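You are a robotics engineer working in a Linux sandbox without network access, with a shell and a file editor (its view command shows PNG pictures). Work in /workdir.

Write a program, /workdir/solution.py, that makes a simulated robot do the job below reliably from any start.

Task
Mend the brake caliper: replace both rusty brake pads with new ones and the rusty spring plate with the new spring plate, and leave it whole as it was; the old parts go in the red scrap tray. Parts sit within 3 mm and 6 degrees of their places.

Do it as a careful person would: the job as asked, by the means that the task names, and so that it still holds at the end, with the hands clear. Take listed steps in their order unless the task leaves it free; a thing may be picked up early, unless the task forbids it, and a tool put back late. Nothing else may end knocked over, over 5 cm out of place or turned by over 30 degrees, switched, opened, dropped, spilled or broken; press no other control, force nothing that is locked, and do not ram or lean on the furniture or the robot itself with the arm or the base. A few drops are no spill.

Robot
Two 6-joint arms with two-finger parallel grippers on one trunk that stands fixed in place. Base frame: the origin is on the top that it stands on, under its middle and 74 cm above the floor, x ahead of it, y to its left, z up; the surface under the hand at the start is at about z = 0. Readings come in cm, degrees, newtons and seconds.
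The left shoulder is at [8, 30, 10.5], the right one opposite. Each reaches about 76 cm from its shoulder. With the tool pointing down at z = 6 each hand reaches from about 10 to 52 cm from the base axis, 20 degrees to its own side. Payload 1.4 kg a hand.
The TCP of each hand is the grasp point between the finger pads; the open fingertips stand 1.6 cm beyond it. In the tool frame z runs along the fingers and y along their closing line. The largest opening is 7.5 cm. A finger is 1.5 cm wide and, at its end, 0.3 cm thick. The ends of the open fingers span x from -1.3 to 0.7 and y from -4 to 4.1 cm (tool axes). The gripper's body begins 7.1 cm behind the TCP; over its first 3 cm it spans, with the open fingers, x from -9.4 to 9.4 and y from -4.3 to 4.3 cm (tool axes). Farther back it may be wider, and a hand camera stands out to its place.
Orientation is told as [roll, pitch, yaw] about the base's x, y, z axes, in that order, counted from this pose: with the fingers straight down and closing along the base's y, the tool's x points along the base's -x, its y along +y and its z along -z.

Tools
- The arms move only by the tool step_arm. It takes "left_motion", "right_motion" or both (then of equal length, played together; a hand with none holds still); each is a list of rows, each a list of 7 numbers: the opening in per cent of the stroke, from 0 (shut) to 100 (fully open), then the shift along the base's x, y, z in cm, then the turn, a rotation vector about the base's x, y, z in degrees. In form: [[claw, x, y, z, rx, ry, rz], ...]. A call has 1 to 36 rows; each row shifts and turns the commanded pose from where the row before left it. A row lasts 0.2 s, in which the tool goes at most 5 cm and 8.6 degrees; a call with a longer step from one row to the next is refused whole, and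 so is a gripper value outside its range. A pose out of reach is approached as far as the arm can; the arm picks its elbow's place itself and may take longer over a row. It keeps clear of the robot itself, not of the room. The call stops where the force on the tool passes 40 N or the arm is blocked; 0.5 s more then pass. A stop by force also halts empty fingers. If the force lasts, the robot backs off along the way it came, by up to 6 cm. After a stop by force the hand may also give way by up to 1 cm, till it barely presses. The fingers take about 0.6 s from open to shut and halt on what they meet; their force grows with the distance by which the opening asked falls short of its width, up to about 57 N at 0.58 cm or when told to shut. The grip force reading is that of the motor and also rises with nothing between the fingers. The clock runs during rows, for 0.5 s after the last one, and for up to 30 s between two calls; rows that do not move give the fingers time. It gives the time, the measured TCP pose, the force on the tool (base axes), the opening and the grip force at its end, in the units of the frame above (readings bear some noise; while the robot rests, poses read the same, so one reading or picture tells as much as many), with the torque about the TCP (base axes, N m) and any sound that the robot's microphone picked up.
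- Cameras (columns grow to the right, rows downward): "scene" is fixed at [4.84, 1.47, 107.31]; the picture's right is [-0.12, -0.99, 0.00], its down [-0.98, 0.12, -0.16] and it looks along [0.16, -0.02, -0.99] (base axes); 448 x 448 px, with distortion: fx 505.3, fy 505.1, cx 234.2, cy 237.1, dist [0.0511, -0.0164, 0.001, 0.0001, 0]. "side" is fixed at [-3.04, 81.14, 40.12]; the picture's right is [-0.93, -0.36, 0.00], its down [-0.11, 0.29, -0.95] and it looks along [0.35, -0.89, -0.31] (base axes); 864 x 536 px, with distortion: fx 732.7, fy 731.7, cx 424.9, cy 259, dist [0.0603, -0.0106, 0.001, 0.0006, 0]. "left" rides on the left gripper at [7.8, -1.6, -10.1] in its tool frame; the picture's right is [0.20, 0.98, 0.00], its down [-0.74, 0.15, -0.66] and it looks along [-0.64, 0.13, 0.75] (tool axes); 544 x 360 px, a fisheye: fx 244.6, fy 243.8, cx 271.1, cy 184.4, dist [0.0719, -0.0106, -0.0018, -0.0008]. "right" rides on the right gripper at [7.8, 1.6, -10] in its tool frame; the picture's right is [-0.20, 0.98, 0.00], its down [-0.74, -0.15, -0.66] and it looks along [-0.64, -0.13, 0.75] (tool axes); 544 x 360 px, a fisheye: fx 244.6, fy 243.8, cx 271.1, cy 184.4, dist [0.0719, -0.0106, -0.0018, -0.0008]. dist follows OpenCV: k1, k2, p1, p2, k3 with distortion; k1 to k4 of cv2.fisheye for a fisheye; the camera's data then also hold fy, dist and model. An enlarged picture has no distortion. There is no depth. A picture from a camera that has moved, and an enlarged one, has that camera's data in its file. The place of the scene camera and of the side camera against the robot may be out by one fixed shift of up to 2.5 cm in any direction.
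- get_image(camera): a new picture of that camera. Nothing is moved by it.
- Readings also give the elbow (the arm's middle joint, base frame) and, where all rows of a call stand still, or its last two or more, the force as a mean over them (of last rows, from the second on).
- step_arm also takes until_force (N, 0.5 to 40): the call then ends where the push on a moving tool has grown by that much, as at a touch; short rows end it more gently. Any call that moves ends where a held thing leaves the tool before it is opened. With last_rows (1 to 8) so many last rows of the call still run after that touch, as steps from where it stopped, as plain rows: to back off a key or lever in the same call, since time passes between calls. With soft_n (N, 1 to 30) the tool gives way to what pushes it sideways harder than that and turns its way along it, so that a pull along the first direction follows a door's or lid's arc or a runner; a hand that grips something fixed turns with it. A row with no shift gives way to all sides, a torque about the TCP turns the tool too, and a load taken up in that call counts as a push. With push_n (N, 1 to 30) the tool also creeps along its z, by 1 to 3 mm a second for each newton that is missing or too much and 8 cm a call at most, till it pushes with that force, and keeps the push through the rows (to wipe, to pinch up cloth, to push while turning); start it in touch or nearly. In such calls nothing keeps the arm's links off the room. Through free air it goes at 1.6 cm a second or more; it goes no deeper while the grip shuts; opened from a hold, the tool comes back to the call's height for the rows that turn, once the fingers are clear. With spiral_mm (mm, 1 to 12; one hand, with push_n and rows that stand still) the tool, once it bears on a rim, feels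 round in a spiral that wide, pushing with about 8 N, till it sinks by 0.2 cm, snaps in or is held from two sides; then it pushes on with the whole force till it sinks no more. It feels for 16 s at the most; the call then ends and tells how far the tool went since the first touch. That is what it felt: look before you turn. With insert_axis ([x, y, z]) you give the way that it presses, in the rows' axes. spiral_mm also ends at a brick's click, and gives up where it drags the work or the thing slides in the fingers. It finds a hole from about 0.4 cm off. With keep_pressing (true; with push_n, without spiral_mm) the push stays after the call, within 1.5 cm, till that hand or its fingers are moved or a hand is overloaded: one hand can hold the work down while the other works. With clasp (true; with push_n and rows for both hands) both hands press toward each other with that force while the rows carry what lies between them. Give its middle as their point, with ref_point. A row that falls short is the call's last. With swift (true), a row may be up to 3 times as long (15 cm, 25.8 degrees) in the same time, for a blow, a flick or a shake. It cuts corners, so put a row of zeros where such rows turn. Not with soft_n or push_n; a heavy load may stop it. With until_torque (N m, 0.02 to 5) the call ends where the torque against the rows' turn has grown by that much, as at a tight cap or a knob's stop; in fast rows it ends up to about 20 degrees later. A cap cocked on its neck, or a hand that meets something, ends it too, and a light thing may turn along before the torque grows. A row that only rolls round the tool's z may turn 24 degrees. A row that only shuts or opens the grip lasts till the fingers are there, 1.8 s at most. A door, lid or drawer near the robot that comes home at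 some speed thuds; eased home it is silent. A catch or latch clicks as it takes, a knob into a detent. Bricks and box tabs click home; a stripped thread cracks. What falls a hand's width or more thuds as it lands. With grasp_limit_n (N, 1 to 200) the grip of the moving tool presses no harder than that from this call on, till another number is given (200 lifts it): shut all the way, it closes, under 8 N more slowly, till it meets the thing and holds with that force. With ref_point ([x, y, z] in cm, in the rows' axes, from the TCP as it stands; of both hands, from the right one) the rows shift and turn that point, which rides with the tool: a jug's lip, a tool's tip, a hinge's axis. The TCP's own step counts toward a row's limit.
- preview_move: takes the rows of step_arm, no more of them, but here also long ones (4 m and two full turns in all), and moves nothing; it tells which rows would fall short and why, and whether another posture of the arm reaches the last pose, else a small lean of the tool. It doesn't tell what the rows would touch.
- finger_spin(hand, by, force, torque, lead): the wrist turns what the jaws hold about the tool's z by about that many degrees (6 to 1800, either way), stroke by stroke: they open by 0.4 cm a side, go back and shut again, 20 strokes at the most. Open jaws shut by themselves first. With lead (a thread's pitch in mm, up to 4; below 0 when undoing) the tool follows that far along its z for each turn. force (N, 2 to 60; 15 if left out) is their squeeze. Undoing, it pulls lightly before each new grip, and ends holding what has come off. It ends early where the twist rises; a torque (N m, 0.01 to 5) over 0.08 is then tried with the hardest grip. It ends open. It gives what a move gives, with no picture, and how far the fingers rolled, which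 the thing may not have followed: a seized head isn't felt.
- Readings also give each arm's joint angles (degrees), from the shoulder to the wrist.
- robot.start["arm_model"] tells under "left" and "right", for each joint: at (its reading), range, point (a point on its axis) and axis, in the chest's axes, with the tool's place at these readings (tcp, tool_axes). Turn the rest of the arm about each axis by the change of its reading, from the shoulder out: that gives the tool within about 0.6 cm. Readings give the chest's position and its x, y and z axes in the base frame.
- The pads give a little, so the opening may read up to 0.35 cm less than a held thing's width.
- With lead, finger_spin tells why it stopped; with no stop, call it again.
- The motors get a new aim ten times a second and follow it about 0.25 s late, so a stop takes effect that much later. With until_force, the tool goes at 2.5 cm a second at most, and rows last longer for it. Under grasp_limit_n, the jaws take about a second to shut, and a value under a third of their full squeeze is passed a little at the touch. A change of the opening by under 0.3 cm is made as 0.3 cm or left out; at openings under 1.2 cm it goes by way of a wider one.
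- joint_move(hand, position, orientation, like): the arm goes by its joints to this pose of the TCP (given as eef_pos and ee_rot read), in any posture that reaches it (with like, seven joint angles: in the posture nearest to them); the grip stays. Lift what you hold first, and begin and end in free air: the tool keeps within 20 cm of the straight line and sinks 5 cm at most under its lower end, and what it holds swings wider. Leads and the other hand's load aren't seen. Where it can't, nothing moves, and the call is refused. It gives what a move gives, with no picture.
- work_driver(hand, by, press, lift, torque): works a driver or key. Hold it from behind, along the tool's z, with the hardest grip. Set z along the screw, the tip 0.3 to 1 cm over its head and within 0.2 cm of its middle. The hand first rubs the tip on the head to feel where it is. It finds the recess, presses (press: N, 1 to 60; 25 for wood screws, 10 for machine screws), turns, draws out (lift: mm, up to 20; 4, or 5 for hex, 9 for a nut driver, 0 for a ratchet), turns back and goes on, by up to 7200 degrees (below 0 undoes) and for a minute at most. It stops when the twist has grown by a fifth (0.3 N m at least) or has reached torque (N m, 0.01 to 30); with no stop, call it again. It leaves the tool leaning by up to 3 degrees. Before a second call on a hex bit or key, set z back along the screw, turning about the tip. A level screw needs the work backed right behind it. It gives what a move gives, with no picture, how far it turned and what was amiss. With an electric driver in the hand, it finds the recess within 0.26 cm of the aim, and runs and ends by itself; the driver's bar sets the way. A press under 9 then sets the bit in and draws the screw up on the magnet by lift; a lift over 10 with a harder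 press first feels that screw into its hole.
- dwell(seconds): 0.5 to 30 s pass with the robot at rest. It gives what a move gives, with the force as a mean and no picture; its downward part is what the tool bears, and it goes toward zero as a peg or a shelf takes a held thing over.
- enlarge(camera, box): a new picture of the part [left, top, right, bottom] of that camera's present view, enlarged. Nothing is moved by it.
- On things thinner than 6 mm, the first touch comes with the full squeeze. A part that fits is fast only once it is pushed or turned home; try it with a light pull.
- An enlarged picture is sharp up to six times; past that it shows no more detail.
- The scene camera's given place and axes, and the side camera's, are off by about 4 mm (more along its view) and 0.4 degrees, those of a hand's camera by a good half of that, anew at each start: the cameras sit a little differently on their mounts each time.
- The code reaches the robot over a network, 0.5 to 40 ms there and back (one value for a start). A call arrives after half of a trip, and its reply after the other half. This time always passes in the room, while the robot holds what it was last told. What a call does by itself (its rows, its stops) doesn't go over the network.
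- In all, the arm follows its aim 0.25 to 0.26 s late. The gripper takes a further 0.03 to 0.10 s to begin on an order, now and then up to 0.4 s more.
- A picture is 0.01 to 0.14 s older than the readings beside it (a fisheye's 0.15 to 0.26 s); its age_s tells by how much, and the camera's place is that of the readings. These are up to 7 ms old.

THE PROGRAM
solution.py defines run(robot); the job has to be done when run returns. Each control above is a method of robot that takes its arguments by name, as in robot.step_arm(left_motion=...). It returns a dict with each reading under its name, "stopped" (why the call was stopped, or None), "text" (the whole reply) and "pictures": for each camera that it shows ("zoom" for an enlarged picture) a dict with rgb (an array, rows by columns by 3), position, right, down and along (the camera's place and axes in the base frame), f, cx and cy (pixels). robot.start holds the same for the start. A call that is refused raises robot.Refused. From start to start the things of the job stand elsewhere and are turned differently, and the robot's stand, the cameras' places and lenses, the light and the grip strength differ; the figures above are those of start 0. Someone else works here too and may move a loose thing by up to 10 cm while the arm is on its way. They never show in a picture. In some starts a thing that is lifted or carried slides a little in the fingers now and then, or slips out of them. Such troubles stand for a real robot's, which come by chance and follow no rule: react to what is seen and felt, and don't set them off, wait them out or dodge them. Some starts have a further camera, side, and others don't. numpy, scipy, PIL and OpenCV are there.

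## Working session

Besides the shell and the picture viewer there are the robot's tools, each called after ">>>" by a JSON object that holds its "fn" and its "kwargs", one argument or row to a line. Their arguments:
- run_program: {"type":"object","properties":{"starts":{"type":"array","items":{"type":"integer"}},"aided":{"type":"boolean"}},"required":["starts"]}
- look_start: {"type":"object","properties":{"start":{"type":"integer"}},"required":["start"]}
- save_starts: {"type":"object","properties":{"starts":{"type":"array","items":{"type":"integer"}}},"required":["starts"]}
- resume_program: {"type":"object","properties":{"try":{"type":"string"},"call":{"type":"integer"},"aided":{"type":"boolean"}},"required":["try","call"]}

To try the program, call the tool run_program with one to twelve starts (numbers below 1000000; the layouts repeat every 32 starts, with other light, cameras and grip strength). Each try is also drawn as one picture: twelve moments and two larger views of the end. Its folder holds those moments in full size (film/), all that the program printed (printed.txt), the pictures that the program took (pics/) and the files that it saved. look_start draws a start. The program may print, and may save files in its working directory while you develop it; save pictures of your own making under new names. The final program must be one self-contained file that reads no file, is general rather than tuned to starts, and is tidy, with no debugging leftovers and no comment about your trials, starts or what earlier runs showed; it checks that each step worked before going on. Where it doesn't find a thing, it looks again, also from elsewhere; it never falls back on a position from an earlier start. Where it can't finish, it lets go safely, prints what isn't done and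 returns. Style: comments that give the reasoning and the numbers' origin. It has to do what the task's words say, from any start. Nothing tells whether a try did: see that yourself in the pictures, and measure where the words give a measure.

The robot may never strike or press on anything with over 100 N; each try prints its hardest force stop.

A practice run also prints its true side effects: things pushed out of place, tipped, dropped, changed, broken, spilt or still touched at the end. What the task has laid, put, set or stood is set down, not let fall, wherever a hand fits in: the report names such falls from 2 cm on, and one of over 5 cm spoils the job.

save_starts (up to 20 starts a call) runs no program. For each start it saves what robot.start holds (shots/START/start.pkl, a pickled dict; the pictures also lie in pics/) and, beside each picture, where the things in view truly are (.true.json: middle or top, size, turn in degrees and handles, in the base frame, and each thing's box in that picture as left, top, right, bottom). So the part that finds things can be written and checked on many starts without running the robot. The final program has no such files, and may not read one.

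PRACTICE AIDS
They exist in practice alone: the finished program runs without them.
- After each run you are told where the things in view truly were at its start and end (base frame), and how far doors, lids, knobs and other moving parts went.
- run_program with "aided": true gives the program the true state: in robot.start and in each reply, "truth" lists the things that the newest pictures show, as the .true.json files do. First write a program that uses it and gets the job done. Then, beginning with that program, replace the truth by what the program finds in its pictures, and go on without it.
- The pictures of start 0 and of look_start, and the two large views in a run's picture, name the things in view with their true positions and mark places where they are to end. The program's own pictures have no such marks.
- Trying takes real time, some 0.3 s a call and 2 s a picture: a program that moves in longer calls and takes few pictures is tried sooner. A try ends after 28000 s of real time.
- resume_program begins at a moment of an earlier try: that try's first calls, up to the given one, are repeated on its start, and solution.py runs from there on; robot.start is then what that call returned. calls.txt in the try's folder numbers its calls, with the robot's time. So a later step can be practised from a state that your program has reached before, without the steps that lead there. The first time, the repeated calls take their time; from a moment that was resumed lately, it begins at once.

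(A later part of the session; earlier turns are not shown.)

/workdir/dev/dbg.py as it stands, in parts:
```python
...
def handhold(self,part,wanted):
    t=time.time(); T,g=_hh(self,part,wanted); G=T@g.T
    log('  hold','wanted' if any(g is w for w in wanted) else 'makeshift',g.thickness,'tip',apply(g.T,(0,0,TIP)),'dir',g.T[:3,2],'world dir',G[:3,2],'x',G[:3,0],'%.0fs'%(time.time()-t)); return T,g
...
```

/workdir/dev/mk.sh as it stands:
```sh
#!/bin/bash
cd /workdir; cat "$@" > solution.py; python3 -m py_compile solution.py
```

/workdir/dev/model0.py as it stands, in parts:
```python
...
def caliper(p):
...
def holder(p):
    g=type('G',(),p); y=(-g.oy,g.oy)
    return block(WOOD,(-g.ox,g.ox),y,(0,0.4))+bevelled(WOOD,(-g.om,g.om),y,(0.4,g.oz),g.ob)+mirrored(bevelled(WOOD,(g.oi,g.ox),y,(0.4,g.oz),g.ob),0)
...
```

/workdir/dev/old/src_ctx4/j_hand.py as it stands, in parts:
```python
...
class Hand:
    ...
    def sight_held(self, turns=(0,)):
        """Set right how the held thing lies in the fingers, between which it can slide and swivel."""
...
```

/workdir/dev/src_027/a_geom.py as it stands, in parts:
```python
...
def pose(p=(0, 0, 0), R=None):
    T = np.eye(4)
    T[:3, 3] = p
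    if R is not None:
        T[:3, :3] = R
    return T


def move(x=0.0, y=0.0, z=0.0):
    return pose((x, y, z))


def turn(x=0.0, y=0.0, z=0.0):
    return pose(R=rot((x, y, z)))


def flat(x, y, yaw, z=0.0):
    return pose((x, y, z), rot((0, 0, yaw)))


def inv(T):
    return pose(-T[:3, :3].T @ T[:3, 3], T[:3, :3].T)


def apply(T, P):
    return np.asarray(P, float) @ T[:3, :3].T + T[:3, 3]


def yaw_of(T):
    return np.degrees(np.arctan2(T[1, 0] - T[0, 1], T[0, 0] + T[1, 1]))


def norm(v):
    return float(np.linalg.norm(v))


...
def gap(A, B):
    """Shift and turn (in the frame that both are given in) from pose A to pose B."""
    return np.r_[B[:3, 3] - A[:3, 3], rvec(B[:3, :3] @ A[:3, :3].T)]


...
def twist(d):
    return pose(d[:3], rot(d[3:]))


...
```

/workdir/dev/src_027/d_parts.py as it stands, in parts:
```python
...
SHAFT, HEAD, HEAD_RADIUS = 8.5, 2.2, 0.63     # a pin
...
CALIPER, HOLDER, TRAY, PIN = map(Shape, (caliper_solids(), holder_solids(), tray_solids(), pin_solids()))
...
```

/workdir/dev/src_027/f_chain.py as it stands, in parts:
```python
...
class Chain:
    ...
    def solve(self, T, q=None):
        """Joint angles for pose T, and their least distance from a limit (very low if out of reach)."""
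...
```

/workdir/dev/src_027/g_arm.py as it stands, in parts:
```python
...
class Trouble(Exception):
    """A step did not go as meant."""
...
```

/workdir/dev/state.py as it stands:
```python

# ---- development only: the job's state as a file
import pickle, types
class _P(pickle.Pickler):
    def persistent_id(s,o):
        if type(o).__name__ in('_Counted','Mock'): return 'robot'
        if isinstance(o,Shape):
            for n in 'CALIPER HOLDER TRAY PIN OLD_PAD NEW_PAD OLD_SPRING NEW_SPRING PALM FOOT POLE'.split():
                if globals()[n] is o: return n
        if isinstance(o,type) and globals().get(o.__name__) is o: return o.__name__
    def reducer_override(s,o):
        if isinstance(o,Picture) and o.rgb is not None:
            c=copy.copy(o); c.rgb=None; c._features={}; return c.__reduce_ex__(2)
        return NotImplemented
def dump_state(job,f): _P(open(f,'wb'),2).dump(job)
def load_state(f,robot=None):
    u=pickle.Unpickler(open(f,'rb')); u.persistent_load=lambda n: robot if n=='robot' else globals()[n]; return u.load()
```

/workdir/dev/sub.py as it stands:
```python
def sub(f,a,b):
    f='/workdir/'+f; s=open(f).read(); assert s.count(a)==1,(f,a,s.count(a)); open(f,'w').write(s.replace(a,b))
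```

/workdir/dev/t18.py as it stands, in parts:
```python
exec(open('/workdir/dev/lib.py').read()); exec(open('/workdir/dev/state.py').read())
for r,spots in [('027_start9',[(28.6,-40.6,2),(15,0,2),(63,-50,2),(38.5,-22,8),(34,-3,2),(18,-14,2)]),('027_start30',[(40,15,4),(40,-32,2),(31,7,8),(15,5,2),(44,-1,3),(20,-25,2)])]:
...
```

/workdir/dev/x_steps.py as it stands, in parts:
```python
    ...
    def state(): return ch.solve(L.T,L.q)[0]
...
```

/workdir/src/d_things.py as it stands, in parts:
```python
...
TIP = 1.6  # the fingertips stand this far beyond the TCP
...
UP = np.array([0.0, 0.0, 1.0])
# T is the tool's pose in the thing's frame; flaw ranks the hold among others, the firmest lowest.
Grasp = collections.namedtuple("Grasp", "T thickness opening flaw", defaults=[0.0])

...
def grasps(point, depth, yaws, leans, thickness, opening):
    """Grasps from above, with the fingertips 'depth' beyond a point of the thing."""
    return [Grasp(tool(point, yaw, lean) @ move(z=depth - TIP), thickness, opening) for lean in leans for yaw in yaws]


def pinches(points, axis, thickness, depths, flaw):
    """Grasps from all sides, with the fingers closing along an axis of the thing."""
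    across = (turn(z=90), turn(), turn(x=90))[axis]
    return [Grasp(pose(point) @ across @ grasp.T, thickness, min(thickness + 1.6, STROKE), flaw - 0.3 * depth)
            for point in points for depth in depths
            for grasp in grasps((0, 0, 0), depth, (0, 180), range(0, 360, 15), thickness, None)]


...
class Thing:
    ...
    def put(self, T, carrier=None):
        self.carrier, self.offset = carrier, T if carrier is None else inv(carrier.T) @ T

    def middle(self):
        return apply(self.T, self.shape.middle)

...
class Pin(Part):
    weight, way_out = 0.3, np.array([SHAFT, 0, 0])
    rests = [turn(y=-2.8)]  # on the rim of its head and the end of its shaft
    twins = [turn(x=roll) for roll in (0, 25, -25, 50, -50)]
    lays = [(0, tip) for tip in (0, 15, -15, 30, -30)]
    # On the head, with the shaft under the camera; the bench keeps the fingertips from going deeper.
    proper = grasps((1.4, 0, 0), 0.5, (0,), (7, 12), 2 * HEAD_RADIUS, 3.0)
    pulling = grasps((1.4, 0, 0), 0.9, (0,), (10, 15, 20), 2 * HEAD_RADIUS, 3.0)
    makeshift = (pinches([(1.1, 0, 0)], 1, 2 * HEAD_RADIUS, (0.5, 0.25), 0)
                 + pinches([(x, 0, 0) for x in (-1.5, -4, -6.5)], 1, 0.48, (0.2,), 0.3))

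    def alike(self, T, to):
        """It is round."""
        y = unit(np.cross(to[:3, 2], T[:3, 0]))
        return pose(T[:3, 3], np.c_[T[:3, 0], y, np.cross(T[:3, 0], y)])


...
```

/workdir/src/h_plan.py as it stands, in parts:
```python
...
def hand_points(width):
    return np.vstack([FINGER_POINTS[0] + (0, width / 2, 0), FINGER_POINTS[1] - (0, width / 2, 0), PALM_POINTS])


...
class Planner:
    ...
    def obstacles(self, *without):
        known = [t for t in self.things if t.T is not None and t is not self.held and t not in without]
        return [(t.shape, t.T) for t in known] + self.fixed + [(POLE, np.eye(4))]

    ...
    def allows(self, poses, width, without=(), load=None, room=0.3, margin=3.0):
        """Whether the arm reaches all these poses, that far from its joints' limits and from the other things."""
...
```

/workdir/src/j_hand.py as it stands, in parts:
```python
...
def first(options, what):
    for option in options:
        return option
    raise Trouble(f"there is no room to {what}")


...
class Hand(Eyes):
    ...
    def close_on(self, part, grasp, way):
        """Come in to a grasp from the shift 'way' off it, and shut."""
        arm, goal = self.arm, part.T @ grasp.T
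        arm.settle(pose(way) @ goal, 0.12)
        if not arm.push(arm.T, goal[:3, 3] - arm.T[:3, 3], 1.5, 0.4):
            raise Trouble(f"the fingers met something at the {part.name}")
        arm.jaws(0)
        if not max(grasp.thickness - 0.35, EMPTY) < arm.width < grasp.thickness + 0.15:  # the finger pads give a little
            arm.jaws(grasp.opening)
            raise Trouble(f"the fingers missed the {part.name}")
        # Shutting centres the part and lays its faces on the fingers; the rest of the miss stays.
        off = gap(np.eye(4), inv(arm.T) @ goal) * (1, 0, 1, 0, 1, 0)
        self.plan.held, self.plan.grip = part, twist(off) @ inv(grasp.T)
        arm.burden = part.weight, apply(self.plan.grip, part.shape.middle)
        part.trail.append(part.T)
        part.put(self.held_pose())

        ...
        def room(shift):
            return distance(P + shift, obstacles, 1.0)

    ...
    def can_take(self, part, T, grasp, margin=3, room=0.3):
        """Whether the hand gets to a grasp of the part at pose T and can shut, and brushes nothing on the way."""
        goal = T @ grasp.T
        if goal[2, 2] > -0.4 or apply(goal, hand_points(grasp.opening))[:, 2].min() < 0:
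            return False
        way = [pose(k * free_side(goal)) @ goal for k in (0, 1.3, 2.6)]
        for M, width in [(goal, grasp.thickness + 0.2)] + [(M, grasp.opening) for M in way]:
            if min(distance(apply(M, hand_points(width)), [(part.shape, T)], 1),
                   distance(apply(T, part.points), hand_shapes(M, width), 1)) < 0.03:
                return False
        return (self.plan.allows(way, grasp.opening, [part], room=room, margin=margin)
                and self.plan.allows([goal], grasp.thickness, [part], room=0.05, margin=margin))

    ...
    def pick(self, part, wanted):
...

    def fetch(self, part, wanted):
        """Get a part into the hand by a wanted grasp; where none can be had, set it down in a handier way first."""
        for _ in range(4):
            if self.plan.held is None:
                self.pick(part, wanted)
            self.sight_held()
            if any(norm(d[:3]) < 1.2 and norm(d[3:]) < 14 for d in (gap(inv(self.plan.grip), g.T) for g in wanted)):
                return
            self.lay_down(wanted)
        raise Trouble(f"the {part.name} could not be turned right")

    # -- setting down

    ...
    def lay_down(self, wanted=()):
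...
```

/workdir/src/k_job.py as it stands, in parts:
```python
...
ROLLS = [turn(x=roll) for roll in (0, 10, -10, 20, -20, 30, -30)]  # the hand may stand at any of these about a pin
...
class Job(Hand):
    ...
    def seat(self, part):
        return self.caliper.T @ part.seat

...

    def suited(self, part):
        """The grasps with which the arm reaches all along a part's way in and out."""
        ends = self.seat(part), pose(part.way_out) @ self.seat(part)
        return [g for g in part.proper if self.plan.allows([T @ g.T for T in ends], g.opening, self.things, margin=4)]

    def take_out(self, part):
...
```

```bash
cd /workdir && ls runs/028_start30/state* && cat > dev/t19.py <<'EOF'
exec(open('/workdir/dev/lib.py').read()); exec(open('/workdir/dev/state.py').read())
f=sorted(glob.glob('/workdir/runs/028_start30/state_*.pkl'))[-1]
j=load_state(f); print(f,j.arm.side)
pin=j.bench.pins[0]
for t in j.things: print(t.name, t.T[:3,3].round(1) if t.T is not None else None, round(yaw_of(t.T)))
T=flat(41.6,12.7,-91)@pose(pin.rests[0][:3,3]*(0,0,1),pin.rests[0][:3,:3]); pin.put(T)
print(pin.middle(), apply(inv(j.caliper.T),apply(T,[(0,0,0),(-8.5,0,0)])), apply(inv(j.bench.holder.T),apply(T,[(0,0,0),(-8.5,0,0)])))
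import collections
why=collections.Counter()
for tw in pin.twins:
  for g in pin.makeshift:
    goal=T@tw@g.T
    if goal[2,2]>-0.4: continue
    if apply(goal, hand_points(g.opening))[:, 2].min() < 0: why['bench']+=1; continue
    q,m=j.arm.real.solve(goal)
    if m<3: why['reach']+=1; continue
    r=[j.plan.room(q,w,j.plan.obstacles(pin),None,1) for w in (g.opening,g.thickness+0.6,g.thickness)]
    print(apply(g.T,(0,0,TIP)).round(1),goal[:3,2].round(2),goal[:3,0].round(2),'%.0f'%m,np.round(r,2))
print(why)
EOF
python3 dev/t19.py 2>&1 | awk 'NR<16 || NR%4==0' | head -90
```

```text
runs/028_start30/state_077.pkl
/workdir/runs/028_start30/state_077.pkl left
caliper [31.7  7.4  0. ] -89
tray [ 36.2 -24.4   0. ] 91
pad holder [40.3 26.2 -0. ] -90
pin [28.   3.3  8.5] -89
pin [35.6  3.5  8.5] -89
rusty spring plate [31.7  7.4  7.2] -89
rusty pad [31.8  4.8  2.8] -89
rusty pad [31.7 10.   2.8] 91
new pad [40.3 22.7  0.4] -90
new pad [40.3 29.8  0.4] 90
new spring plate [16.4 21.6  0. ] 38
[41.65 15.85  0.48] [[ -5.12   9.96   0.63]
 [-13.6   10.28   0.22]] [[13.5   1.42  0.73]
 [ 5.01  1.5   0.27]]
[ 1.1  0.  -0.5] [-0.   -0.05 -1.  ] [ 0.02  1.   -0.05] 27 [-0.95 -0.94 -0.81]
[ 1.   0.  -0.5] [ 0.    0.21 -0.98] [0.02 0.98 0.21] 16 [-0.98 -0.96 -0.95]
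[ 1.2  0.  -0.2] [-0.01 -0.31 -0.95] [ 0.02  0.95 -0.31] 36 [-1.03 -0.67 -0.67]
[ 1.2 -0.  -0.2] [-0.01 -0.54 -0.84] [-0.01 -0.84  0.54] 22 [-0.64 -0.64 -0.64]
[-1.5  0.  -0.2] [-0.   -0.05 -1.  ] [-0.02 -1.    0.05] 15 [-0.18 -0.18 -0.17]
[-1.6  0.  -0.2] [ 0.01  0.46 -0.89] [0.02 0.89 0.46] 7 [-0.92 -0.94 -0.77]
[-4.   0.  -0.2] [-0.   -0.05 -1.  ] [ 0.02  1.   -0.05] 30 [-0.76 -0.69 -0.69]
[-4.1  0.  -0.2] [ 0.01  0.46 -0.89] [0.02 0.89 0.46] 11 [-0.92 -0.91 -0.77]
[-6.5  0.  -0.2] [-0.   -0.05 -1.  ] [ 0.02  1.   -0.05] 31 [-0.6  -0.16 -0.14]
```

```bash
cd /workdir && cat > dev/t19.py <<'EOF'
exec(open('/workdir/dev/lib.py').read()); exec(open('/workdir/dev/state.py').read())
f=sorted(glob.glob('/workdir/runs/028_start30/state_*.pkl'))[-1]
j=load_state(f)
pin=j.bench.pins[0]
T=flat(41.6,12.7,-91)@pose(pin.rests[0][:3,3]*(0,0,1),pin.rests[0][:3,:3]); pin.put(T)
out=[]; obs=j.plan.obstacles(pin)
for yaw in (0,20,-20,40,-40):
 for roll in (0,12,-12,25,-25):
  for x in (-1.5,-2.7,-4,-5.2,-6.5):
   for g in pinches([(0,0,0)],1,0.48,(0.2,),0.3):
    goal=T@move(x)@turn(z=yaw)@turn(x=roll)@g.T
    if goal[2,2]>-0.4: continue
    if apply(goal, hand_points(1.5))[:, 2].min() < 0: continue
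    q,m=j.arm.real.solve(goal)
    if m<3: continue
    r=[j.plan.room(q,w,obs,None,1) for w in (2.08,1.4,.48)]
    out.append((-min(r[1:]),yaw,roll,x,goal[:3,2].round(2),goal[:3,0].round(2),round(m),np.round(r,2)))
out.sort(key=lambda o:o[0])
for o in out[:12]: print(*o[1:])
print()
for o in [o for o in out if o[1]==0][:8]: print(*o[1:])
EOF
python3 dev/t19.py 2>&1 | head -40
```

```text
40 0 -5.2 [-0.16  0.15 -0.97] [-0.61  0.76  0.22] 8 [0.35 0.36 0.38]
20 -12 -4 [-0.2  -0.12 -0.97] [-0.33  0.94 -0.05] 14 [0.15 0.35 0.46]
40 -12 -4 [-0.16 -0.18 -0.97] [-0.63  0.78 -0.04] 17 [0.09 0.35 0.46]
40 0 -4 [-0.   -0.05 -1.  ] [-0.63  0.78 -0.04] 27 [0.1  0.33 0.33]
-40 -12 -2.7 [-0.16  0.09 -0.98] [-0.66 -0.75  0.04] 12 [0.01 0.24 0.5 ]
-40 -12 -1.5 [-0.16  0.09 -0.98] [-0.66 -0.75  0.04] 11 [-0.03  0.21  0.55]
40 0 -4 [-0.16  0.15 -0.97] [-0.61  0.76  0.22] 7 [0.1  0.18 0.18]
-40 0 -5.2 [ 0.17  0.15 -0.97] [-0.63 -0.74 -0.22] 38 [-0.1   0.16  0.32]
-20 -12 -1.5 [-0.1   0.27 -0.96] [-0.4  -0.89 -0.21] 11 [-0.03  0.14  0.14]
40 0 -4 [ 0.16 -0.25 -0.96] [-0.61  0.74 -0.29] 46 [0.09 0.09 0.09]
40 0 -6.5 [-0.   -0.05 -1.  ] [-0.63  0.78 -0.04] 28 [-0.13  0.08  0.11]
-20 0 -4 [-0.09 -0.29 -0.95] [ 0.35  0.89 -0.3 ] 23 [0.08 0.08 0.08]

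0 -12 -1.5 [-0.21 -0.3  -0.93] [-0.04  0.95 -0.3 ] 18 [-0.1 -0.  -0. ]
0 12 -4 [ 0.21 -0.05 -0.98] [-0.02 -1.    0.05] 17 [-0.08 -0.08 -0.07]
0 -12 -4 [-0.21 -0.04 -0.98] [-0.02 -1.    0.05] 16 [-0.12 -0.11 -0.1 ]
0 0 -1.5 [-0.01 -0.54 -0.84] [ 0.01  0.84 -0.54] 42 [-0.18 -0.11 -0.11]
0 0 -2.7 [ 0.    0.21 -0.98] [-0.02 -0.98 -0.21] 10 [-0.12 -0.12 -0.12]
0 0 -4 [ 0.    0.21 -0.98] [-0.02 -0.98 -0.21] 11 [-0.14 -0.15 -0.14]
0 12 -5.2 [ 0.21 -0.05 -0.98] [-0.02 -1.    0.05] 19 [-0.14 -0.15 -0.15]
0 0 -5.2 [-0.   -0.05 -1.  ] [-0.02 -1.    0.05] 21 [-0.17 -0.17 -0.17]
```

```bash
cd /workdir && cat > dev/e1.py <<'EOF'
exec(open('/workdir/dev/sub.py').read())
sub('src/d_things.py','''# T is the tool's pose in the thing's frame; flaw ranks the hold among others, the firmest lowest.
Grasp = collections.namedtuple("Grasp", "T thickness opening flaw", defaults=[0.0])''',
'''# T is the tool's pose in the thing's frame; flaw ranks the hold among others, the firmest lowest;
# askew is the angle by which the thing is swung round as the fingers shut.
Grasp = collections.namedtuple("Grasp", "T thickness opening flaw askew", defaults=[0.0, 0.0])''')
sub('src/d_things.py','''for roll in (0, 25, -25, 50, -50)]''','''for roll in (0, 12, -12, 25, -25, 50, -50)]''')
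sub('src/d_things.py','''    makeshift = (pinches([(1.1, 0, 0)], 1, 2 * HEAD_RADIUS, (0.5, 0.25), 0)
                 + pinches([(x, 0, 0) for x in (-1.5, -4, -6.5)], 1, 0.48, (0.2,), 0.3))
''','''    # On the head, on the shaft and, for narrow places, askew on the shaft.
    makeshift = (pinches([(1.1, 0, 0)], 1, 2 * HEAD_RADIUS, (0.5, 0.25), 0)
                 + pinches([(x, 0, 0) for x in (-1.5, -4, -6.5)], 1, 0.48, (0.2,), 0.3)
                 + [Grasp(g.T @ turn(z=askew), 0.48, 2.0, 1 + abs(askew) / 40, askew) for askew in (20, -20, 40, -40)
                    for x in (-1.5, -4, -6.5) for g in grasps((x, 0, 0), 0.2, (0, 180), (0, 15, -15), 0.48, 2.0)])
''')
sub('src/j_hand.py','''self.plan.held, self.plan.grip = part, twist(off) @ inv(grasp.T)''','''self.plan.held, self.plan.grip = part, twist(off) @ turn(z=grasp.askew) @ inv(grasp.T)''')
sub('src/j_hand.py','''        for M, width in [(goal, grasp.thickness + 0.2)] + [(M, grasp.opening) for M in way]:''',
'''        for M, width in [(goal @ turn(z=-grasp.askew), grasp.thickness + 0.2)] + [(M, grasp.opening) for M in way]:''')
sub('src/j_hand.py','''    def fetch(self, part, wanted):
        """Get a part into the hand by a wanted grasp; where none can be had, set it down in a handier way first."""
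        for _ in range(4):
            if self.plan.held is None:
                self.pick(part, wanted)
            self.sight_held()
            if any(norm(d[:3]) < 1.2 and norm(d[3:]) < 14 for d in (gap(inv(self.plan.grip), g.T) for g in wanted)):
                return
            self.lay_down(wanted)
        raise Trouble(f"the {part.name} could not be turned right")

''','')
sub('src/k_job.py','''    def suited(self, part):
        """The grasps with which the arm reaches all along a part's way in and out."""
        ends = self.seat(part), pose(part.way_out) @ self.seat(part)
        return [g for g in part.proper if self.plan.allows([T @ g.T for T in ends], g.opening, self.things, margin=4)]
''','''    def serves(self, part, T, margin):
        """Whether the arm, with the tool at T on a part, reaches all along the part's way in and out."""
        return any(self.plan.allows([self.seat(part) @ pose(shift) @ twin @ T for shift in (0 * UP, part.way_out)],
                                    0, self.things, margin=margin) for twin in part.twins)

    def suited(self, part):
        return [grasp for grasp in part.proper if self.serves(part, grasp.T, 4)]

    def fetch(self, part):
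        """Get a part into the hand by a grasp that suits its seat; if need be, set it down in a handier way first."""
        wanted = self.suited(part)
        for _ in range(4):
            if self.plan.held is None:
                self.pick(part, wanted)
            self.sight_held()
            T = inv(self.plan.grip)
            if any(norm(d[:3]) < 1.2 and norm(d[3:]) < 14 for g in wanted for d in [gap(T, g.T)]) and self.serves(part, T, 1):
                return
            self.lay_down(wanted)
        raise Trouble(f"the {part.name} could not be turned right")
''')
EOF
python3 - <<'EOF'
print(open('/workdir/dev/sub.py').read())
EOF
grep -n "twins" src/*.py | cut -c1-170
```

```text
def sub(f,a,b):
    f='/workdir/'+f; s=open(f).read(); assert s.count(a)==1,(f,a,s.count(a)); open(f,'w').write(s.replace(a,b))

src/d_things.py:39:    twins = [np.eye(4), turn(z=180)]  # the turns that leave it as it was
src/d_things.py:82:        for rest, twin in itertools.product(self.rests, self.twins):
src/d_things.py:90:        return max((T @ twin for twin in self.twins), key=lambda M: np.trace(to[:3, :3].T @ M[:3, :3]))
src/d_things.py:95:    rests, twins = [np.eye(4), turn(y=-90), turn(y=90)], [np.eye(4)]
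src/d_things.py:122:    twins = [turn(x=roll) for roll in (0, 25, -25, 50, -50)]
src/i_sight.py:68:            guess = min((rough.T @ M for M in caliper.twins), key=lambda T: norm(gap(T, caliper.T)[3:])) if rough else guess
src/i_sight.py:233:                for k, M in enumerate(caliper.twins if pic else []):
src/j_hand.py:96:        return ((T @ M, grasp) for grasp in wanted for M in part.twins if self.can_take(part, T @ M, grasp, margin))
src/j_hand.py:109:        options = sorted(((part.T @ twin, grasp) for twin in part.twins for grasp in part.makeshift), key=flaw)
```

```bash
cd /workdir && python3 - <<'EOF'
s=open('dev/e1.py').read()
s=s.replace('''        return any(self.plan.allows([self.seat(part) @ pose(shift) @ twin @ T for shift in (0 * UP, part.way_out)],
                                    0, self.things, margin=margin) for twin in part.twins)''','''        return any(self.plan.allows([self.seat(part) @ M @ roll @ T for M in (move(), pose(part.way_out))],
                                    0, self.things, margin=margin) for roll in (ROLLS if part.shape is PIN else [move()]))''')
s+='''
sub('src/k_job.py','self.fetch(pad, self.suited(pad))','self.fetch(pad)')
sub('src/k_job.py','self.fetch(spring, self.suited(spring))','self.fetch(spring)')
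sub('src/k_job.py','self.fetch(pin, pin.proper)','self.fetch(pin)')
'''
open('dev/e1.py','w').write(s)
EOF
python3 dev/e1.py && cat > dev/t19.py <<'EOF'
exec(open('/workdir/dev/lib.py').read()); exec(open('/workdir/dev/state.py').read())
f=sorted(glob.glob('/workdir/runs/028_start30/state_*.pkl'))[-1]
j=load_state(f)
pin=j.bench.pins[0]
T=flat(41.6,12.7,-91)@pose(pin.rests[0][:3,3]*(0,0,1),pin.rests[0][:3,:3]); pin.put(T)
t=time.time(); T,g=j.handhold(pin,pin.proper); print(time.time()-t,g.askew,apply(g.T,(0,0,TIP)),(T@g.T)[:3,2],(T@g.T)[:3,0])
print(len(j.suited(pin)),[len(j.suited(p)) for p in j.bench.pads+j.bench.old+[j.bench.spring]])
EOF
python3 dev/t19.py; (python3 dev/mock.py 0 3 5 9 & python3 dev/mock.py 14 20 22 28; wait) 2>&1 | cut -c1-220
```

```text
0.876906156539917 -20 [-4.   0.  -0.2] [-0.21 -0.04 -0.98] [-0.32  0.95  0.03]
2 [4, 5, 3, 4, 5, 3]
14 8s 254 1159 ['pin[33, 50]', 'pin[20, 54]', '[-8, -6]', '[9, 6]', '[9, -6]']
0 9s 268 1194 ['pin[33, 47]', 'pin[20, 54]', '[-8, -6]', '[9, 6]', '[9, -6]', 'regrasp new spring plate']
20 8s 251 1088 ['pin[33, -40]', 'pin[29, -53]', '[-5, -9]', '[4, 10]', '[2, 1]']
3 7s 267 1084 ['pin[33, -43]', 'pin[23, -54]', '[-8, -6]', '[10, 5]', '[10, -6]', 'regrasp new pad']
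5 7s 253 1137 ['pin[33, 43]', 'pin[23, 54]', '[-8, -6]', '[9, 6]', '[9, -6]']
22 9s 268 1207 ['pin[39, 46]', 'pin[23, 54]', '[-8, -6]', '[9, 6]', '[9, -6]', 'regrasp new spring plate']
9 6s 252 1038 ['pin[33, -43]', 'pin[23, -54]', '[-8, -6]', '[10, 5]', '[10, -6]', 'begin near leaflet 0.0']
28 8s 253 1112 ['pin[20, 54]', 'pin[16, 0]', '[-8, -6]', '[9, 6]', '[9, -6]']
```

```bash
cd /workdir && dev/mk.sh src/*.py dev/state.py dev/dbg.py dev/drop.py
```

```text
(no output)
```

>>> {"fn": "run_program", "kwargs": {
  "starts": [30,3,5,15,22,20],
  "aided": true
}}

```text
start 30: the program ran to its end; ended at 2900 s after 1086 calls; force stops 0; side effects: bp old0 was dropped, not set down; picture: runs/029_start30/film.png
truly, at the start (base frame, cm): new blue brake pad middle [40.3, 22.8, 4.8], turned -92.0 degrees; new blue brake pad middle [40.5, 28.4, 4.8], turned 88.0 degrees; new spring plate middle [16.5, 21.5, 1.7], turned -143.0 degrees; pad pin middle [27.7, 6.1, 8.4], turned -90.0 degrees; pad pin middle [35.3, 6.1, 8.4], turned -90.0 degrees; rusty brake pad middle [31.5, 5.2, 7.2], turned -90.0 degrees; rusty brake pad middle [31.5, 8.8, 7.2], turned 90.0 degrees; rusty spring plate middle [31.5, 7.0, 8.9], turned -90.0 degrees; red scrap tray inside top [35.0, -24.5, 0.4], turned -90.0 degrees; pad holder middle [40.4, 25.6, 1.2], turned -92.0 degrees; red scrap tray middle [35.0, -24.5, 1.8], turned -90.0 degrees; caliper brush middle [62.9, -35.5, 1.9], turned -81.0 degrees; leaflet middle [60.3, 9.3, 13.3], turned -86.0 degrees; pad paste tub middle [66.0, 49.0, 2.8], turned -102.0 degrees; caliper cleaner aerosol middle [67.0, 62.0, 10.0], turned -82.0 degrees
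truly, at the end (base frame, cm): new blue brake pad middle [31.5, 5.2, 7.2], turned -90.0 degrees; new blue brake pad middle [44.4, 29.3, 4.8], turned 72.0 degrees; new spring plate middle [16.5, 21.5, 1.7], turned -143.0 degrees; pad pin middle [45.9, 6.9, 0.5], turned 128.0 degrees; pad pin middle [38.7, 43.3, 0.5], turned -57.0 degrees; rusty brake pad middle [37.7, -34.5, 3.4], turned -91.0 degrees; rusty brake pad middle [41.6, -25.3, 1.2], turned 127.0 degrees; rusty spring plate middle [29.8, -18.1, 2.1], turned -88.0 degrees; red scrap tray inside top [35.0, -25.2, 0.4], turned -91.0 degrees; red scrap tray middle [35.0, -25.2, 1.8], turned -91.0 degrees; pad holder middle [42.6, 26.9, 1.2], turned -108.0 degrees
DROP pin #102
TROUBLE test drop @sail,play,play,send #103
TROUBLE the part has left the hand @play,play,send,send #104
DROP pin #134
TROUBLE test drop @sail,play,play,send #135
TROUBLE the part has left the hand @play,play,send,send #136
DROP rusty spring plate #388
TROUBLE test drop @push,play,play,send #389
TROUBLE the part has left the hand @play,play,send,send #390
DROP rusty pad #455
TROUBLE test drop @sail,play,play,send #456
TROUBLE the part has left the hand @play,play,send,send #457
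TROUBLE there is no room to reach the rusty pad @pick,handhold,handhold,first #469
TROUBLE there is no room to reach the rusty pad @pick,handhold,handhold,first #479
TROUBLE there is no room to reach the rusty pad @pick,handhold,handhold,first #489
DROP rusty pad #521
TROUBLE test drop @sail,play,play,send #522
TROUBLE the part has left the hand @play,play,send,send #523
TROUBLE the tray is not where it was @persist,persist,g,scrap #563
DROP new pad #598
TROUBLE test drop @sail,play,play,send #599
TROUBLE the part has left the hand @play,play,send,send #600
DROP new pad #671
TROUBLE test drop @sail,play,play,send #672
TROUBLE the part has left the hand @play,play,send,send #673
TROUBLE the new pad was not found @persist,g,relocate,find #847
TROUBLE the fingers missed the new pad @g,fit_pad,take_out,close_on #1008
TROUBLE there is no room to reach the new pad @pick,handhold,handhold,first #1041
TROUBLE there is no room to reach the new pad @pick,handhold,handhold,first #1052
TROUBLE there is no room to reach the new pad @pick,handhold,handhold,first #1063
TROUBLE there is no room to reach the new pad @pick,handhold,handhold,first #1074
TROUBLE there is no room to reach the new pad @pick,handhold,handhold,first #1085
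Gave up: there is no room to reach the new pad.
Not done: fit a new pad, fit a new spring plate, put back a pin, put back a pin.

start 3: the program ran to its end; ended at 2878 s after 1039 calls; force stops 0; side effects: bp old spring was dropped, not set down; picture: runs/029_start3/film.png
truly, at the start (base frame, cm): new blue brake pad middle [19.8, -22.5, 4.8], turned -84.0 degrees; new blue brake pad middle [19.3, -16.9, 4.8], turned 96.0 degrees; new spring plate middle [17.9, 0.6, 1.7], turned 151.0 degrees; pad pin middle [36.5, -25.6, 8.4], turned -45.0 degrees; pad pin middle [41.8, -20.2, 8.4], turned -45.0 degrees; rusty brake pad middle [39.8, -23.6, 7.2], turned -45.0 degrees; rusty brake pad middle [37.2, -21.0, 7.2], turned 135.0 degrees; rusty spring plate middle [38.5, -22.3, 8.9], turned -45.0 degrees; red scrap tray inside top [63.3, -42.1, 0.4], turned -45.0 degrees; pad paste tub middle [33.2, 31.8, 2.8], turned -57.0 degrees; caliper cleaner aerosol middle [24.7, 41.7, 10.0], turned -37.0 degrees; pad holder middle [19.6, -19.7, 1.2], turned -84.0 degrees; red scrap tray middle [63.3, -42.1, 1.8], turned -45.0 degrees; leaflet middle [59.7, -0.8, 13.3], turned -48.0 degrees
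truly, at the end (base frame, cm): new blue brake pad middle [19.9, -23.1, 4.8], turned -84.0 degrees; new blue brake pad middle [20.7, -19.9, 4.6], turned 96.0 degrees; new spring plate middle [17.8, 0.7, 1.7], turned 151.0 degrees; pad pin middle [27.8, -3.0, 0.5], turned 133.0 degrees; pad pin middle [37.3, -36.8, 0.5], turned 91.0 degrees; rusty brake pad middle [57.8, -40.9, 3.2], turned -144.0 degrees; rusty brake pad middle [71.3, -42.4, 1.2], turned -162.0 degrees; rusty spring plate middle [53.5, -41.7, 2.1], turned -58.0 degrees; red scrap tray inside top [63.5, -42.2, 0.4], turned -45.0 degrees; caliper cleaner aerosol middle [24.7, 41.7, 10.0], turned -37.0 degrees; pad paste tub middle [33.2, 31.8, 2.8], turned -57.0 degrees; pad holder middle [19.5, -19.9, 1.2], turned -84.0 degrees
DROP pin #99
TROUBLE test drop @sail,play,play,send #100
TROUBLE the part has left the hand @play,play,send,send #101
DROP pin #162
TROUBLE test drop @sail,play,play,send #163
TROUBLE the part has left the hand @play,play,send,send #164
DROP rusty spring plate #192
TROUBLE test drop @sail,play,play,send #193
TROUBLE the part has left the hand @play,play,send,send #194
DROP rusty pad #261
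TROUBLE test drop @sail,play,play,send #262
TROUBLE the part has left the hand @play,play,send,send #263
TROUBLE the rusty pad did not stay where it was put @persist,g,scrap,set_down #303
DROP rusty pad #333
TROUBLE test drop @sail,play,play,send #334
TROUBLE the part has left the hand @play,play,send,send #335
TROUBLE there is no room to lay the rusty pad in the tray @persist,g,scrap,first #363
TROUBLE there is no room to lay the rusty pad in the tray @persist,g,scrap,first #366
TROUBLE there is no room to lay the rusty pad in the tray @persist,g,scrap,first #394
TROUBLE there is no room to lay the rusty pad in the tray @persist,g,scrap,first #397
TROUBLE there is no room to lay the rusty pad in the tray @persist,g,scrap,first #400
DROP new pad #456
TROUBLE test drop @sail,play,play,send #457
TROUBLE the part has left the hand @play,play,send,send #458
TROUBLE the new pad was not found @persist,g,relocate,find #542
TROUBLE the new pad was not found @persist,g,relocate,find #634
TROUBLE the new pad was not found @persist,g,relocate,find #718
TROUBLE the new pad was not found @persist,g,relocate,find #811
TROUBLE the new pad was not found @persist,g,relocate,find #894
TROUBLE the new pad was not found @persist,g,relocate,find #966
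TROUBLE the new pad was not found @persist,g,relocate,find #1038
Gave up: the new pad was not found.
Not done: fit a new pad, fit a new pad, fit a new spring plate, put back a pin, put back a pin.

start 5: the program ran to its end; ended at 3965 s after 1291 calls; force stops 0; side effects: bp old1 was dropped, not set down; picture: runs/029_start5/film.png
truly, at the start (base frame, cm): new blue brake pad middle [30.9, 22.7, 4.8], turned -92.0 degrees; new blue brake pad middle [31.0, 28.3, 4.8], turned 88.0 degrees; new spring plate middle [15.8, 7.2, 1.7], turned -12.0 degrees; pad pin middle [27.7, 6.1, 8.4], turned -90.0 degrees; pad pin middle [35.3, 6.1, 8.4], turned -90.0 degrees; rusty brake pad middle [31.5, 5.2, 7.2], turned -90.0 degrees; rusty brake pad middle [31.5, 8.8, 7.2], turned 90.0 degrees; rusty spring plate middle [31.5, 7.0, 8.9], turned -90.0 degrees; red scrap tray inside top [35.0, -24.5, 0.4], turned -90.0 degrees; red scrap tray middle [35.0, -24.5, 1.8], turned -90.0 degrees; pad holder middle [31.0, 25.5, 1.2], turned -92.0 degrees; caliper brush middle [62.9, -35.5, 1.9], turned -81.0 degrees; leaflet middle [59.7, 9.5, 13.3], turned -93.0 degrees; caliper cleaner aerosol middle [67.0, 62.0, 10.0], turned -82.0 degrees
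truly, at the end (base frame, cm): new blue brake pad middle [28.9, 14.9, 4.3], turned -90.0 degrees; new blue brake pad middle [31.5, 8.8, 7.2], turned 90.0 degrees; new spring plate middle [15.8, 7.2, 1.7], turned -12.0 degrees; pad pin middle [36.5, 42.4, 0.5], turned 163.0 degrees; pad pin middle [26.0, 42.6, 0.5], turned -26.0 degrees; rusty brake pad middle [40.4, -32.8, 1.2], turned 64.0 degrees; rusty brake pad middle [49.0, -10.7, 2.9], turned 47.0 degrees; rusty spring plate middle [30.0, -22.0, 2.1], turned 175.0 degrees; red scrap tray inside top [35.8, -28.3, 0.4], turned -99.0 degrees; pad holder middle [31.0, 25.5, 1.2], turned -92.0 degrees; red scrap tray middle [35.8, -28.3, 1.8], turned -99.0 degrees
DROP pin #97
TROUBLE test drop @sail,play,play,send #98
TROUBLE the part has left the hand @play,play,send,send #99
DROP pin #200
TROUBLE test drop @sail,play,play,send #201
TROUBLE the part has left the hand @play,play,send,send #202
DROP rusty spring plate #235
TROUBLE test drop @sail,play,play,send #236
TROUBLE the part has left the hand @play,play,send,send #237
TROUBLE the tray is not where it was @persist,persist,g,scrap #294
DROP rusty pad #334
TROUBLE test drop @sail,play,play,send #335
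DROP rusty pad #376
TROUBLE test drop @sail,play,play,send #377
TROUBLE the part has left the hand @play,play,send,send #378
TROUBLE there is no room to reach the rusty pad @pick,handhold,handhold,first #391
TROUBLE there is no room to reach the rusty pad @pick,handhold,handhold,first #401
TROUBLE there is no room to reach the rusty pad @pick,handhold,handhold,first #411
TROUBLE there is no room to reach the rusty pad @pick,handhold,handhold,first #421
TROUBLE there is no room to reach the rusty pad @pick,handhold,handhold,first #431
TROUBLE there is no room to reach the rusty pad @pick,handhold,handhold,first #441
TROUBLE there is no room to reach the rusty pad @pick,handhold,handhold,first #451
Going on without the rusty pad, which is out of the caliper: there is no room to reach the rusty pad.
DROP new pad #471
TROUBLE test drop @push,play,play,send #472
DROP new pad #516
TROUBLE test drop @sail,play,play,send #517
TROUBLE the part has left the hand @play,play,send,send #518
TROUBLE the new pad was not found @persist,g,relocate,find #651
TROUBLE the new pad was not found @persist,g,relocate,find #747
TROUBLE the new pad was not found @persist,g,relocate,find #844
TROUBLE the new pad was not found @persist,g,relocate,find #950
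TROUBLE the new pad was not found @persist,g,relocate,find #1088
TROUBLE the new pad was not found @persist,g,relocate,find #1196
TROUBLE the new pad was not found @persist,g,relocate,find #1290
Gave up: the new pad was not found.
Not done: scrap a rusty pad, fit a new pad, fit a new spring plate, put back a pin, put back a pin.

start 15: the program ran to its end; ended at 2062 s after 752 calls; force stops 0; side effects: bp old spring on the floor; picture: runs/029_start15/film.png
truly, at the start (base frame, cm): new blue brake pad middle [33.5, 27.2, 4.8], turned -84.0 degrees; new blue brake pad middle [32.8, 32.8, 4.8], turned 96.0 degrees; new spring plate middle [16.3, 19.7, 1.7], turned 169.0 degrees; pad pin middle [27.7, 6.1, 8.4], turned -90.0 degrees; pad pin middle [35.3, 6.1, 8.4], turned -90.0 degrees; rusty brake pad middle [31.5, 5.2, 7.2], turned -90.0 degrees; rusty brake pad middle [31.5, 8.8, 7.2], turned 90.0 degrees; rusty spring plate middle [31.5, 7.0, 8.9], turned -90.0 degrees; red scrap tray inside top [35.0, -24.5, 0.4], turned -90.0 degrees; pad holder middle [33.2, 30.0, 1.2], turned -84.0 degrees; red scrap tray middle [35.0, -24.5, 1.8], turned -90.0 degrees; caliper brush middle [62.9, -35.5, 1.9], turned -81.0 degrees; leaflet middle [59.9, 3.1, 13.3], turned -86.0 degrees; pad paste tub middle [66.0, 49.0, 2.8], turned -102.0 degrees; caliper cleaner aerosol middle [67.0, 62.0, 10.0], turned -82.0 degrees
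truly, at the end (base frame, cm): new blue brake pad middle [33.4, 27.5, 4.8], turned -86.0 degrees; new blue brake pad middle [30.8, 21.4, 2.1], turned 91.0 degrees; new spring plate middle [16.3, 19.7, 1.7], turned 169.0 degrees; pad pin middle [31.0, 47.9, 0.5], turned -52.0 degrees; pad pin middle [14.6, 7.1, 0.5], turned 22.0 degrees; rusty brake pad middle [40.0, -29.7, 1.2], turned 89.0 degrees; rusty brake pad middle [29.7, -30.8, 1.2], turned 89.0 degrees; rusty spring plate middle [101.2, -211.6, -72.6], turned -158.0 degrees; red scrap tray inside top [35.0, -24.6, 0.4], turned -90.0 degrees; pad holder middle [33.2, 30.3, 1.2], turned -86.0 degrees; red scrap tray middle [35.0, -24.6, 1.8], turned -90.0 degrees
DROP pin #93
TROUBLE test drop @sail,play,play,send #94
TROUBLE the part has left the hand @play,play,send,send #95
TROUBLE the move was stopped: stopped in row 21 (left hand): the held thing left the tool; the commanded pose is now the measured one @play,play,send,send #159
TROUBLE the part has left the hand @play,play,send,send #160
DROP rusty spring plate #189
TROUBLE test drop @sail,play,play,send #190
TROUBLE the part has left the hand @play,play,send,send #191
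DROP rusty pad #259
TROUBLE test drop @push,play,play,send #260
TROUBLE the part has left the hand @play,play,send,send #261
TROUBLE there is no room to reach the rusty pad @pick,handhold,handhold,first #273
TROUBLE there is no room to reach the rusty pad @pick,handhold,handhold,first #283
TROUBLE there is no room to reach the rusty pad @pick,handhold,handhold,first #293
DROP rusty pad #322
TROUBLE test drop @sail,play,play,send #323
TROUBLE the part has left the hand @play,play,send,send #324
DROP new pad #401
TROUBLE test drop @sail,play,play,send #402
TROUBLE the part has left the hand @play,play,send,send #403
TROUBLE there is no room to reach the new pad @pick,handhold,handhold,first #457
TROUBLE the new pad was not found @persist,g,relocate,find #572
TROUBLE the new pad was not found @persist,g,relocate,find #683
TROUBLE there is no room to reach the new pad @pick,handhold,handhold,first #692
TROUBLE there is no room to reach the new pad @pick,handhold,handhold,first #731
TROUBLE there is no room to reach the new pad @pick,handhold,handhold,first #741
TROUBLE there is no room to reach the new pad @pick,handhold,handhold,first #751
Gave up: there is no room to reach the new pad.
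Not done: fit a new pad, fit a new pad, fit a new spring plate, put back a pin, put back a pin.

start 22: the program ran to its end; ended at 1512 s after 721 calls; force stops 0; side effects: bp old spring was dropped, not set down; picture: runs/029_start22/film.png
truly, at the start (base frame, cm): new blue brake pad middle [35.9, 22.3, 4.8], turned -71.0 degrees; new blue brake pad middle [34.0, 27.6, 4.8], turned 109.0 degrees; new spring plate middle [21.4, 34.3, 1.7], turned -180.0 degrees; pad pin middle [27.7, 6.1, 8.4], turned -90.0 degrees; pad pin middle [35.3, 6.1, 8.4], turned -90.0 degrees; rusty brake pad middle [31.5, 5.2, 7.2], turned -90.0 degrees; rusty brake pad middle [31.5, 8.8, 7.2], turned 90.0 degrees; rusty spring plate middle [31.5, 7.0, 8.9], turned -90.0 degrees; red scrap tray inside top [35.0, -24.5, 0.4], turned -90.0 degrees; pad holder middle [35.0, 24.9, 1.2], turned -71.0 degrees; red scrap tray middle [35.0, -24.5, 1.8], turned -90.0 degrees; leaflet middle [57.7, 16.2, 13.3], turned -103.0 degrees; caliper brush middle [62.9, -35.5, 1.9], turned -81.0 degrees; pad paste tub middle [66.0, 49.0, 2.8], turned -102.0 degrees; caliper cleaner aerosol middle [67.0, 62.0, 10.0], turned -82.0 degrees
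truly, at the end (base frame, cm): new blue brake pad middle [31.5, 5.2, 7.2], turned -90.0 degrees; new blue brake pad middle [31.5, 8.8, 7.2], turned 90.0 degrees; new spring plate middle [21.7, 33.4, 1.4], turned 39.0 degrees; pad pin middle [36.2, 42.5, 0.5], turned -58.0 degrees; pad pin middle [9.2, 54.3, 0.5], turned 43.0 degrees; rusty brake pad middle [42.6, -23.0, 1.2], turned -127.0 degrees; rusty brake pad middle [29.2, -20.3, 1.2], turned 58.0 degrees; rusty spring plate middle [33.9, -27.3, 1.8], turned -169.0 degrees; red scrap tray inside top [35.4, -24.6, 0.4], turned -90.0 degrees; red scrap tray middle [35.4, -24.6, 1.8], turned -90.0 degrees; pad holder middle [35.0, 24.9, 1.2], turned -71.0 degrees
DROP pin #99
TROUBLE test drop @sail,play,play,send #100
TROUBLE the part has left the hand @play,play,send,send #101
DROP pin #170
TROUBLE test drop @sail,play,play,send #171
TROUBLE the part has left the hand @play,play,send,send #172
DROP rusty spring plate #227
TROUBLE test drop @sail,play,play,send #228
TROUBLE the part has left the hand @play,play,send,send #229
TROUBLE there is no room to reach the rusty spring plate @pick,handhold,handhold,first #241
TROUBLE there is no room to reach the rusty spring plate @pick,handhold,handhold,first #251
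TROUBLE there is no room to reach the rusty spring plate @pick,handhold,handhold,first #261
DROP rusty pad #291
TROUBLE test drop @sail,play,play,send #292
TROUBLE the part has left the hand @play,play,send,send #293
TROUBLE the tray is not where it was @persist,persist,g,scrap #337
DROP rusty pad #370
TROUBLE test drop @sail,play,play,send #371
TROUBLE the part has left the hand @play,play,send,send #372
DROP new spring plate #506
TROUBLE test drop @sail,play,play,send #507
TROUBLE the part has left the hand @play,play,send,send #508
TROUBLE the new spring plate was not found @persist,g,relocate,find #599
TROUBLE there is no room to reach the new spring plate @pick,handhold,handhold,first #665
TROUBLE there is no room to reach the new spring plate @pick,handhold,handhold,first #676
TROUBLE there is no room to reach the new spring plate @pick,handhold,handhold,first #687
TROUBLE there is no room to reach the new spring plate @pick,handhold,handhold,first #698
TROUBLE there is no room to reach the new spring plate @pick,handhold,handhold,first #709
TROUBLE there is no room to reach the new spring plate @pick,handhold,handhold,first #720
Gave up: there is no room to reach the new spring plate.
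Not done: fit a new spring plate, put back a pin, put back a pin.

start 20: the program ran to its end; ended at 4810 s after 1390 calls; force stops 0; side effects: bp old0 was dropped, not set down; picture: runs/029_start20/film.png
truly, at the start (base frame, cm): new blue brake pad middle [14.9, -7.2, 4.8], turned -7.0 degrees; new blue brake pad middle [9.4, -6.5, 4.8], turned 173.0 degrees; new spring plate middle [42.9, 3.1, 1.7], turned -113.0 degrees; pad pin middle [29.4, -11.4, 8.4], turned -45.0 degrees; pad pin middle [34.8, -6.1, 8.4], turned -45.0 degrees; rusty brake pad middle [32.8, -9.4, 7.2], turned -45.0 degrees; rusty brake pad middle [30.2, -6.8, 7.2], turned 135.0 degrees; rusty spring plate middle [31.5, -8.1, 8.9], turned -45.0 degrees; red scrap tray inside top [56.2, -27.9, 0.4], turned -45.0 degrees; red scrap tray middle [56.2, -27.9, 1.8], turned -45.0 degrees; pad paste tub middle [26.2, 46.0, 2.8], turned -57.0 degrees; caliper cleaner aerosol middle [17.7, 55.9, 10.0], turned -37.0 degrees; leaflet middle [57.0, 10.9, 13.3], turned -43.0 degrees; pad holder middle [12.1, -6.9, 1.2], turned -7.0 degrees
truly, at the end (base frame, cm): new blue brake pad middle [14.9, -7.2, 4.8], turned -8.0 degrees; new blue brake pad middle [10.2, 3.2, 4.6], turned 180.0 degrees; new spring plate middle [42.9, 3.1, 1.7], turned -113.0 degrees; pad pin middle [30.1, -36.5, 0.5], turned -127.0 degrees; pad pin middle [29.8, -47.6, 0.5], turned -66.0 degrees; rusty brake pad middle [59.9, -22.6, 1.2], turned -175.0 degrees; rusty brake pad middle [58.4, -32.2, 1.2], turned 4.0 degrees; rusty spring plate middle [48.0, -29.7, 1.8], turned 14.0 degrees; red scrap tray inside top [56.2, -28.0, 0.4], turned -45.0 degrees; caliper cleaner aerosol middle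 [17.7, 55.9, 10.0], turned -37.0 degrees; pad paste tub middle [26.2, 46.0, 2.8], turned -57.0 degrees
DROP pin #100
TROUBLE test drop @sail,play,play,send #101
TROUBLE the part has left the hand @play,play,send,send #102
DROP pin #137
TROUBLE test drop @sail,play,play,send #138
TROUBLE the part has left the hand @play,play,send,send #139
DROP rusty spring plate #193
TROUBLE test drop @sail,play,play,send #194
TROUBLE the part has left the hand @play,play,send,send #195
DROP rusty pad #257
TROUBLE test drop @sail,play,play,send #258
TROUBLE the part has left the hand @play,play,send,send #259
TROUBLE there is no room to reach the rusty pad @pick,handhold,handhold,first #272
TROUBLE there is no room to reach the rusty pad @pick,handhold,handhold,first #282
TROUBLE there is no room to reach the rusty pad @pick,handhold,handhold,first #292
DROP rusty pad #325
TROUBLE test drop @sail,play,play,send #326
TROUBLE the part has left the hand @play,play,send,send #327
DROP new pad #381
TROUBLE test drop @sail,play,play,send #382
TROUBLE the part has left the hand @play,play,send,send #383
TROUBLE the new pad was not found @persist,g,relocate,find #528
TROUBLE the new pad was not found @persist,g,relocate,find #663
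TROUBLE the new pad was not found @persist,g,relocate,find #816
TROUBLE the new pad was not found @persist,g,relocate,find #959
TROUBLE the new pad was not found @persist,g,relocate,find #1101
TROUBLE the new pad was not found @persist,g,relocate,find #1226
TROUBLE the new pad was not found @persist,g,relocate,find #1389
Gave up: the new pad was not found.
Not done: fit a new pad, fit a new pad, fit a new spring plate, put back a pin, put back a pin.
```

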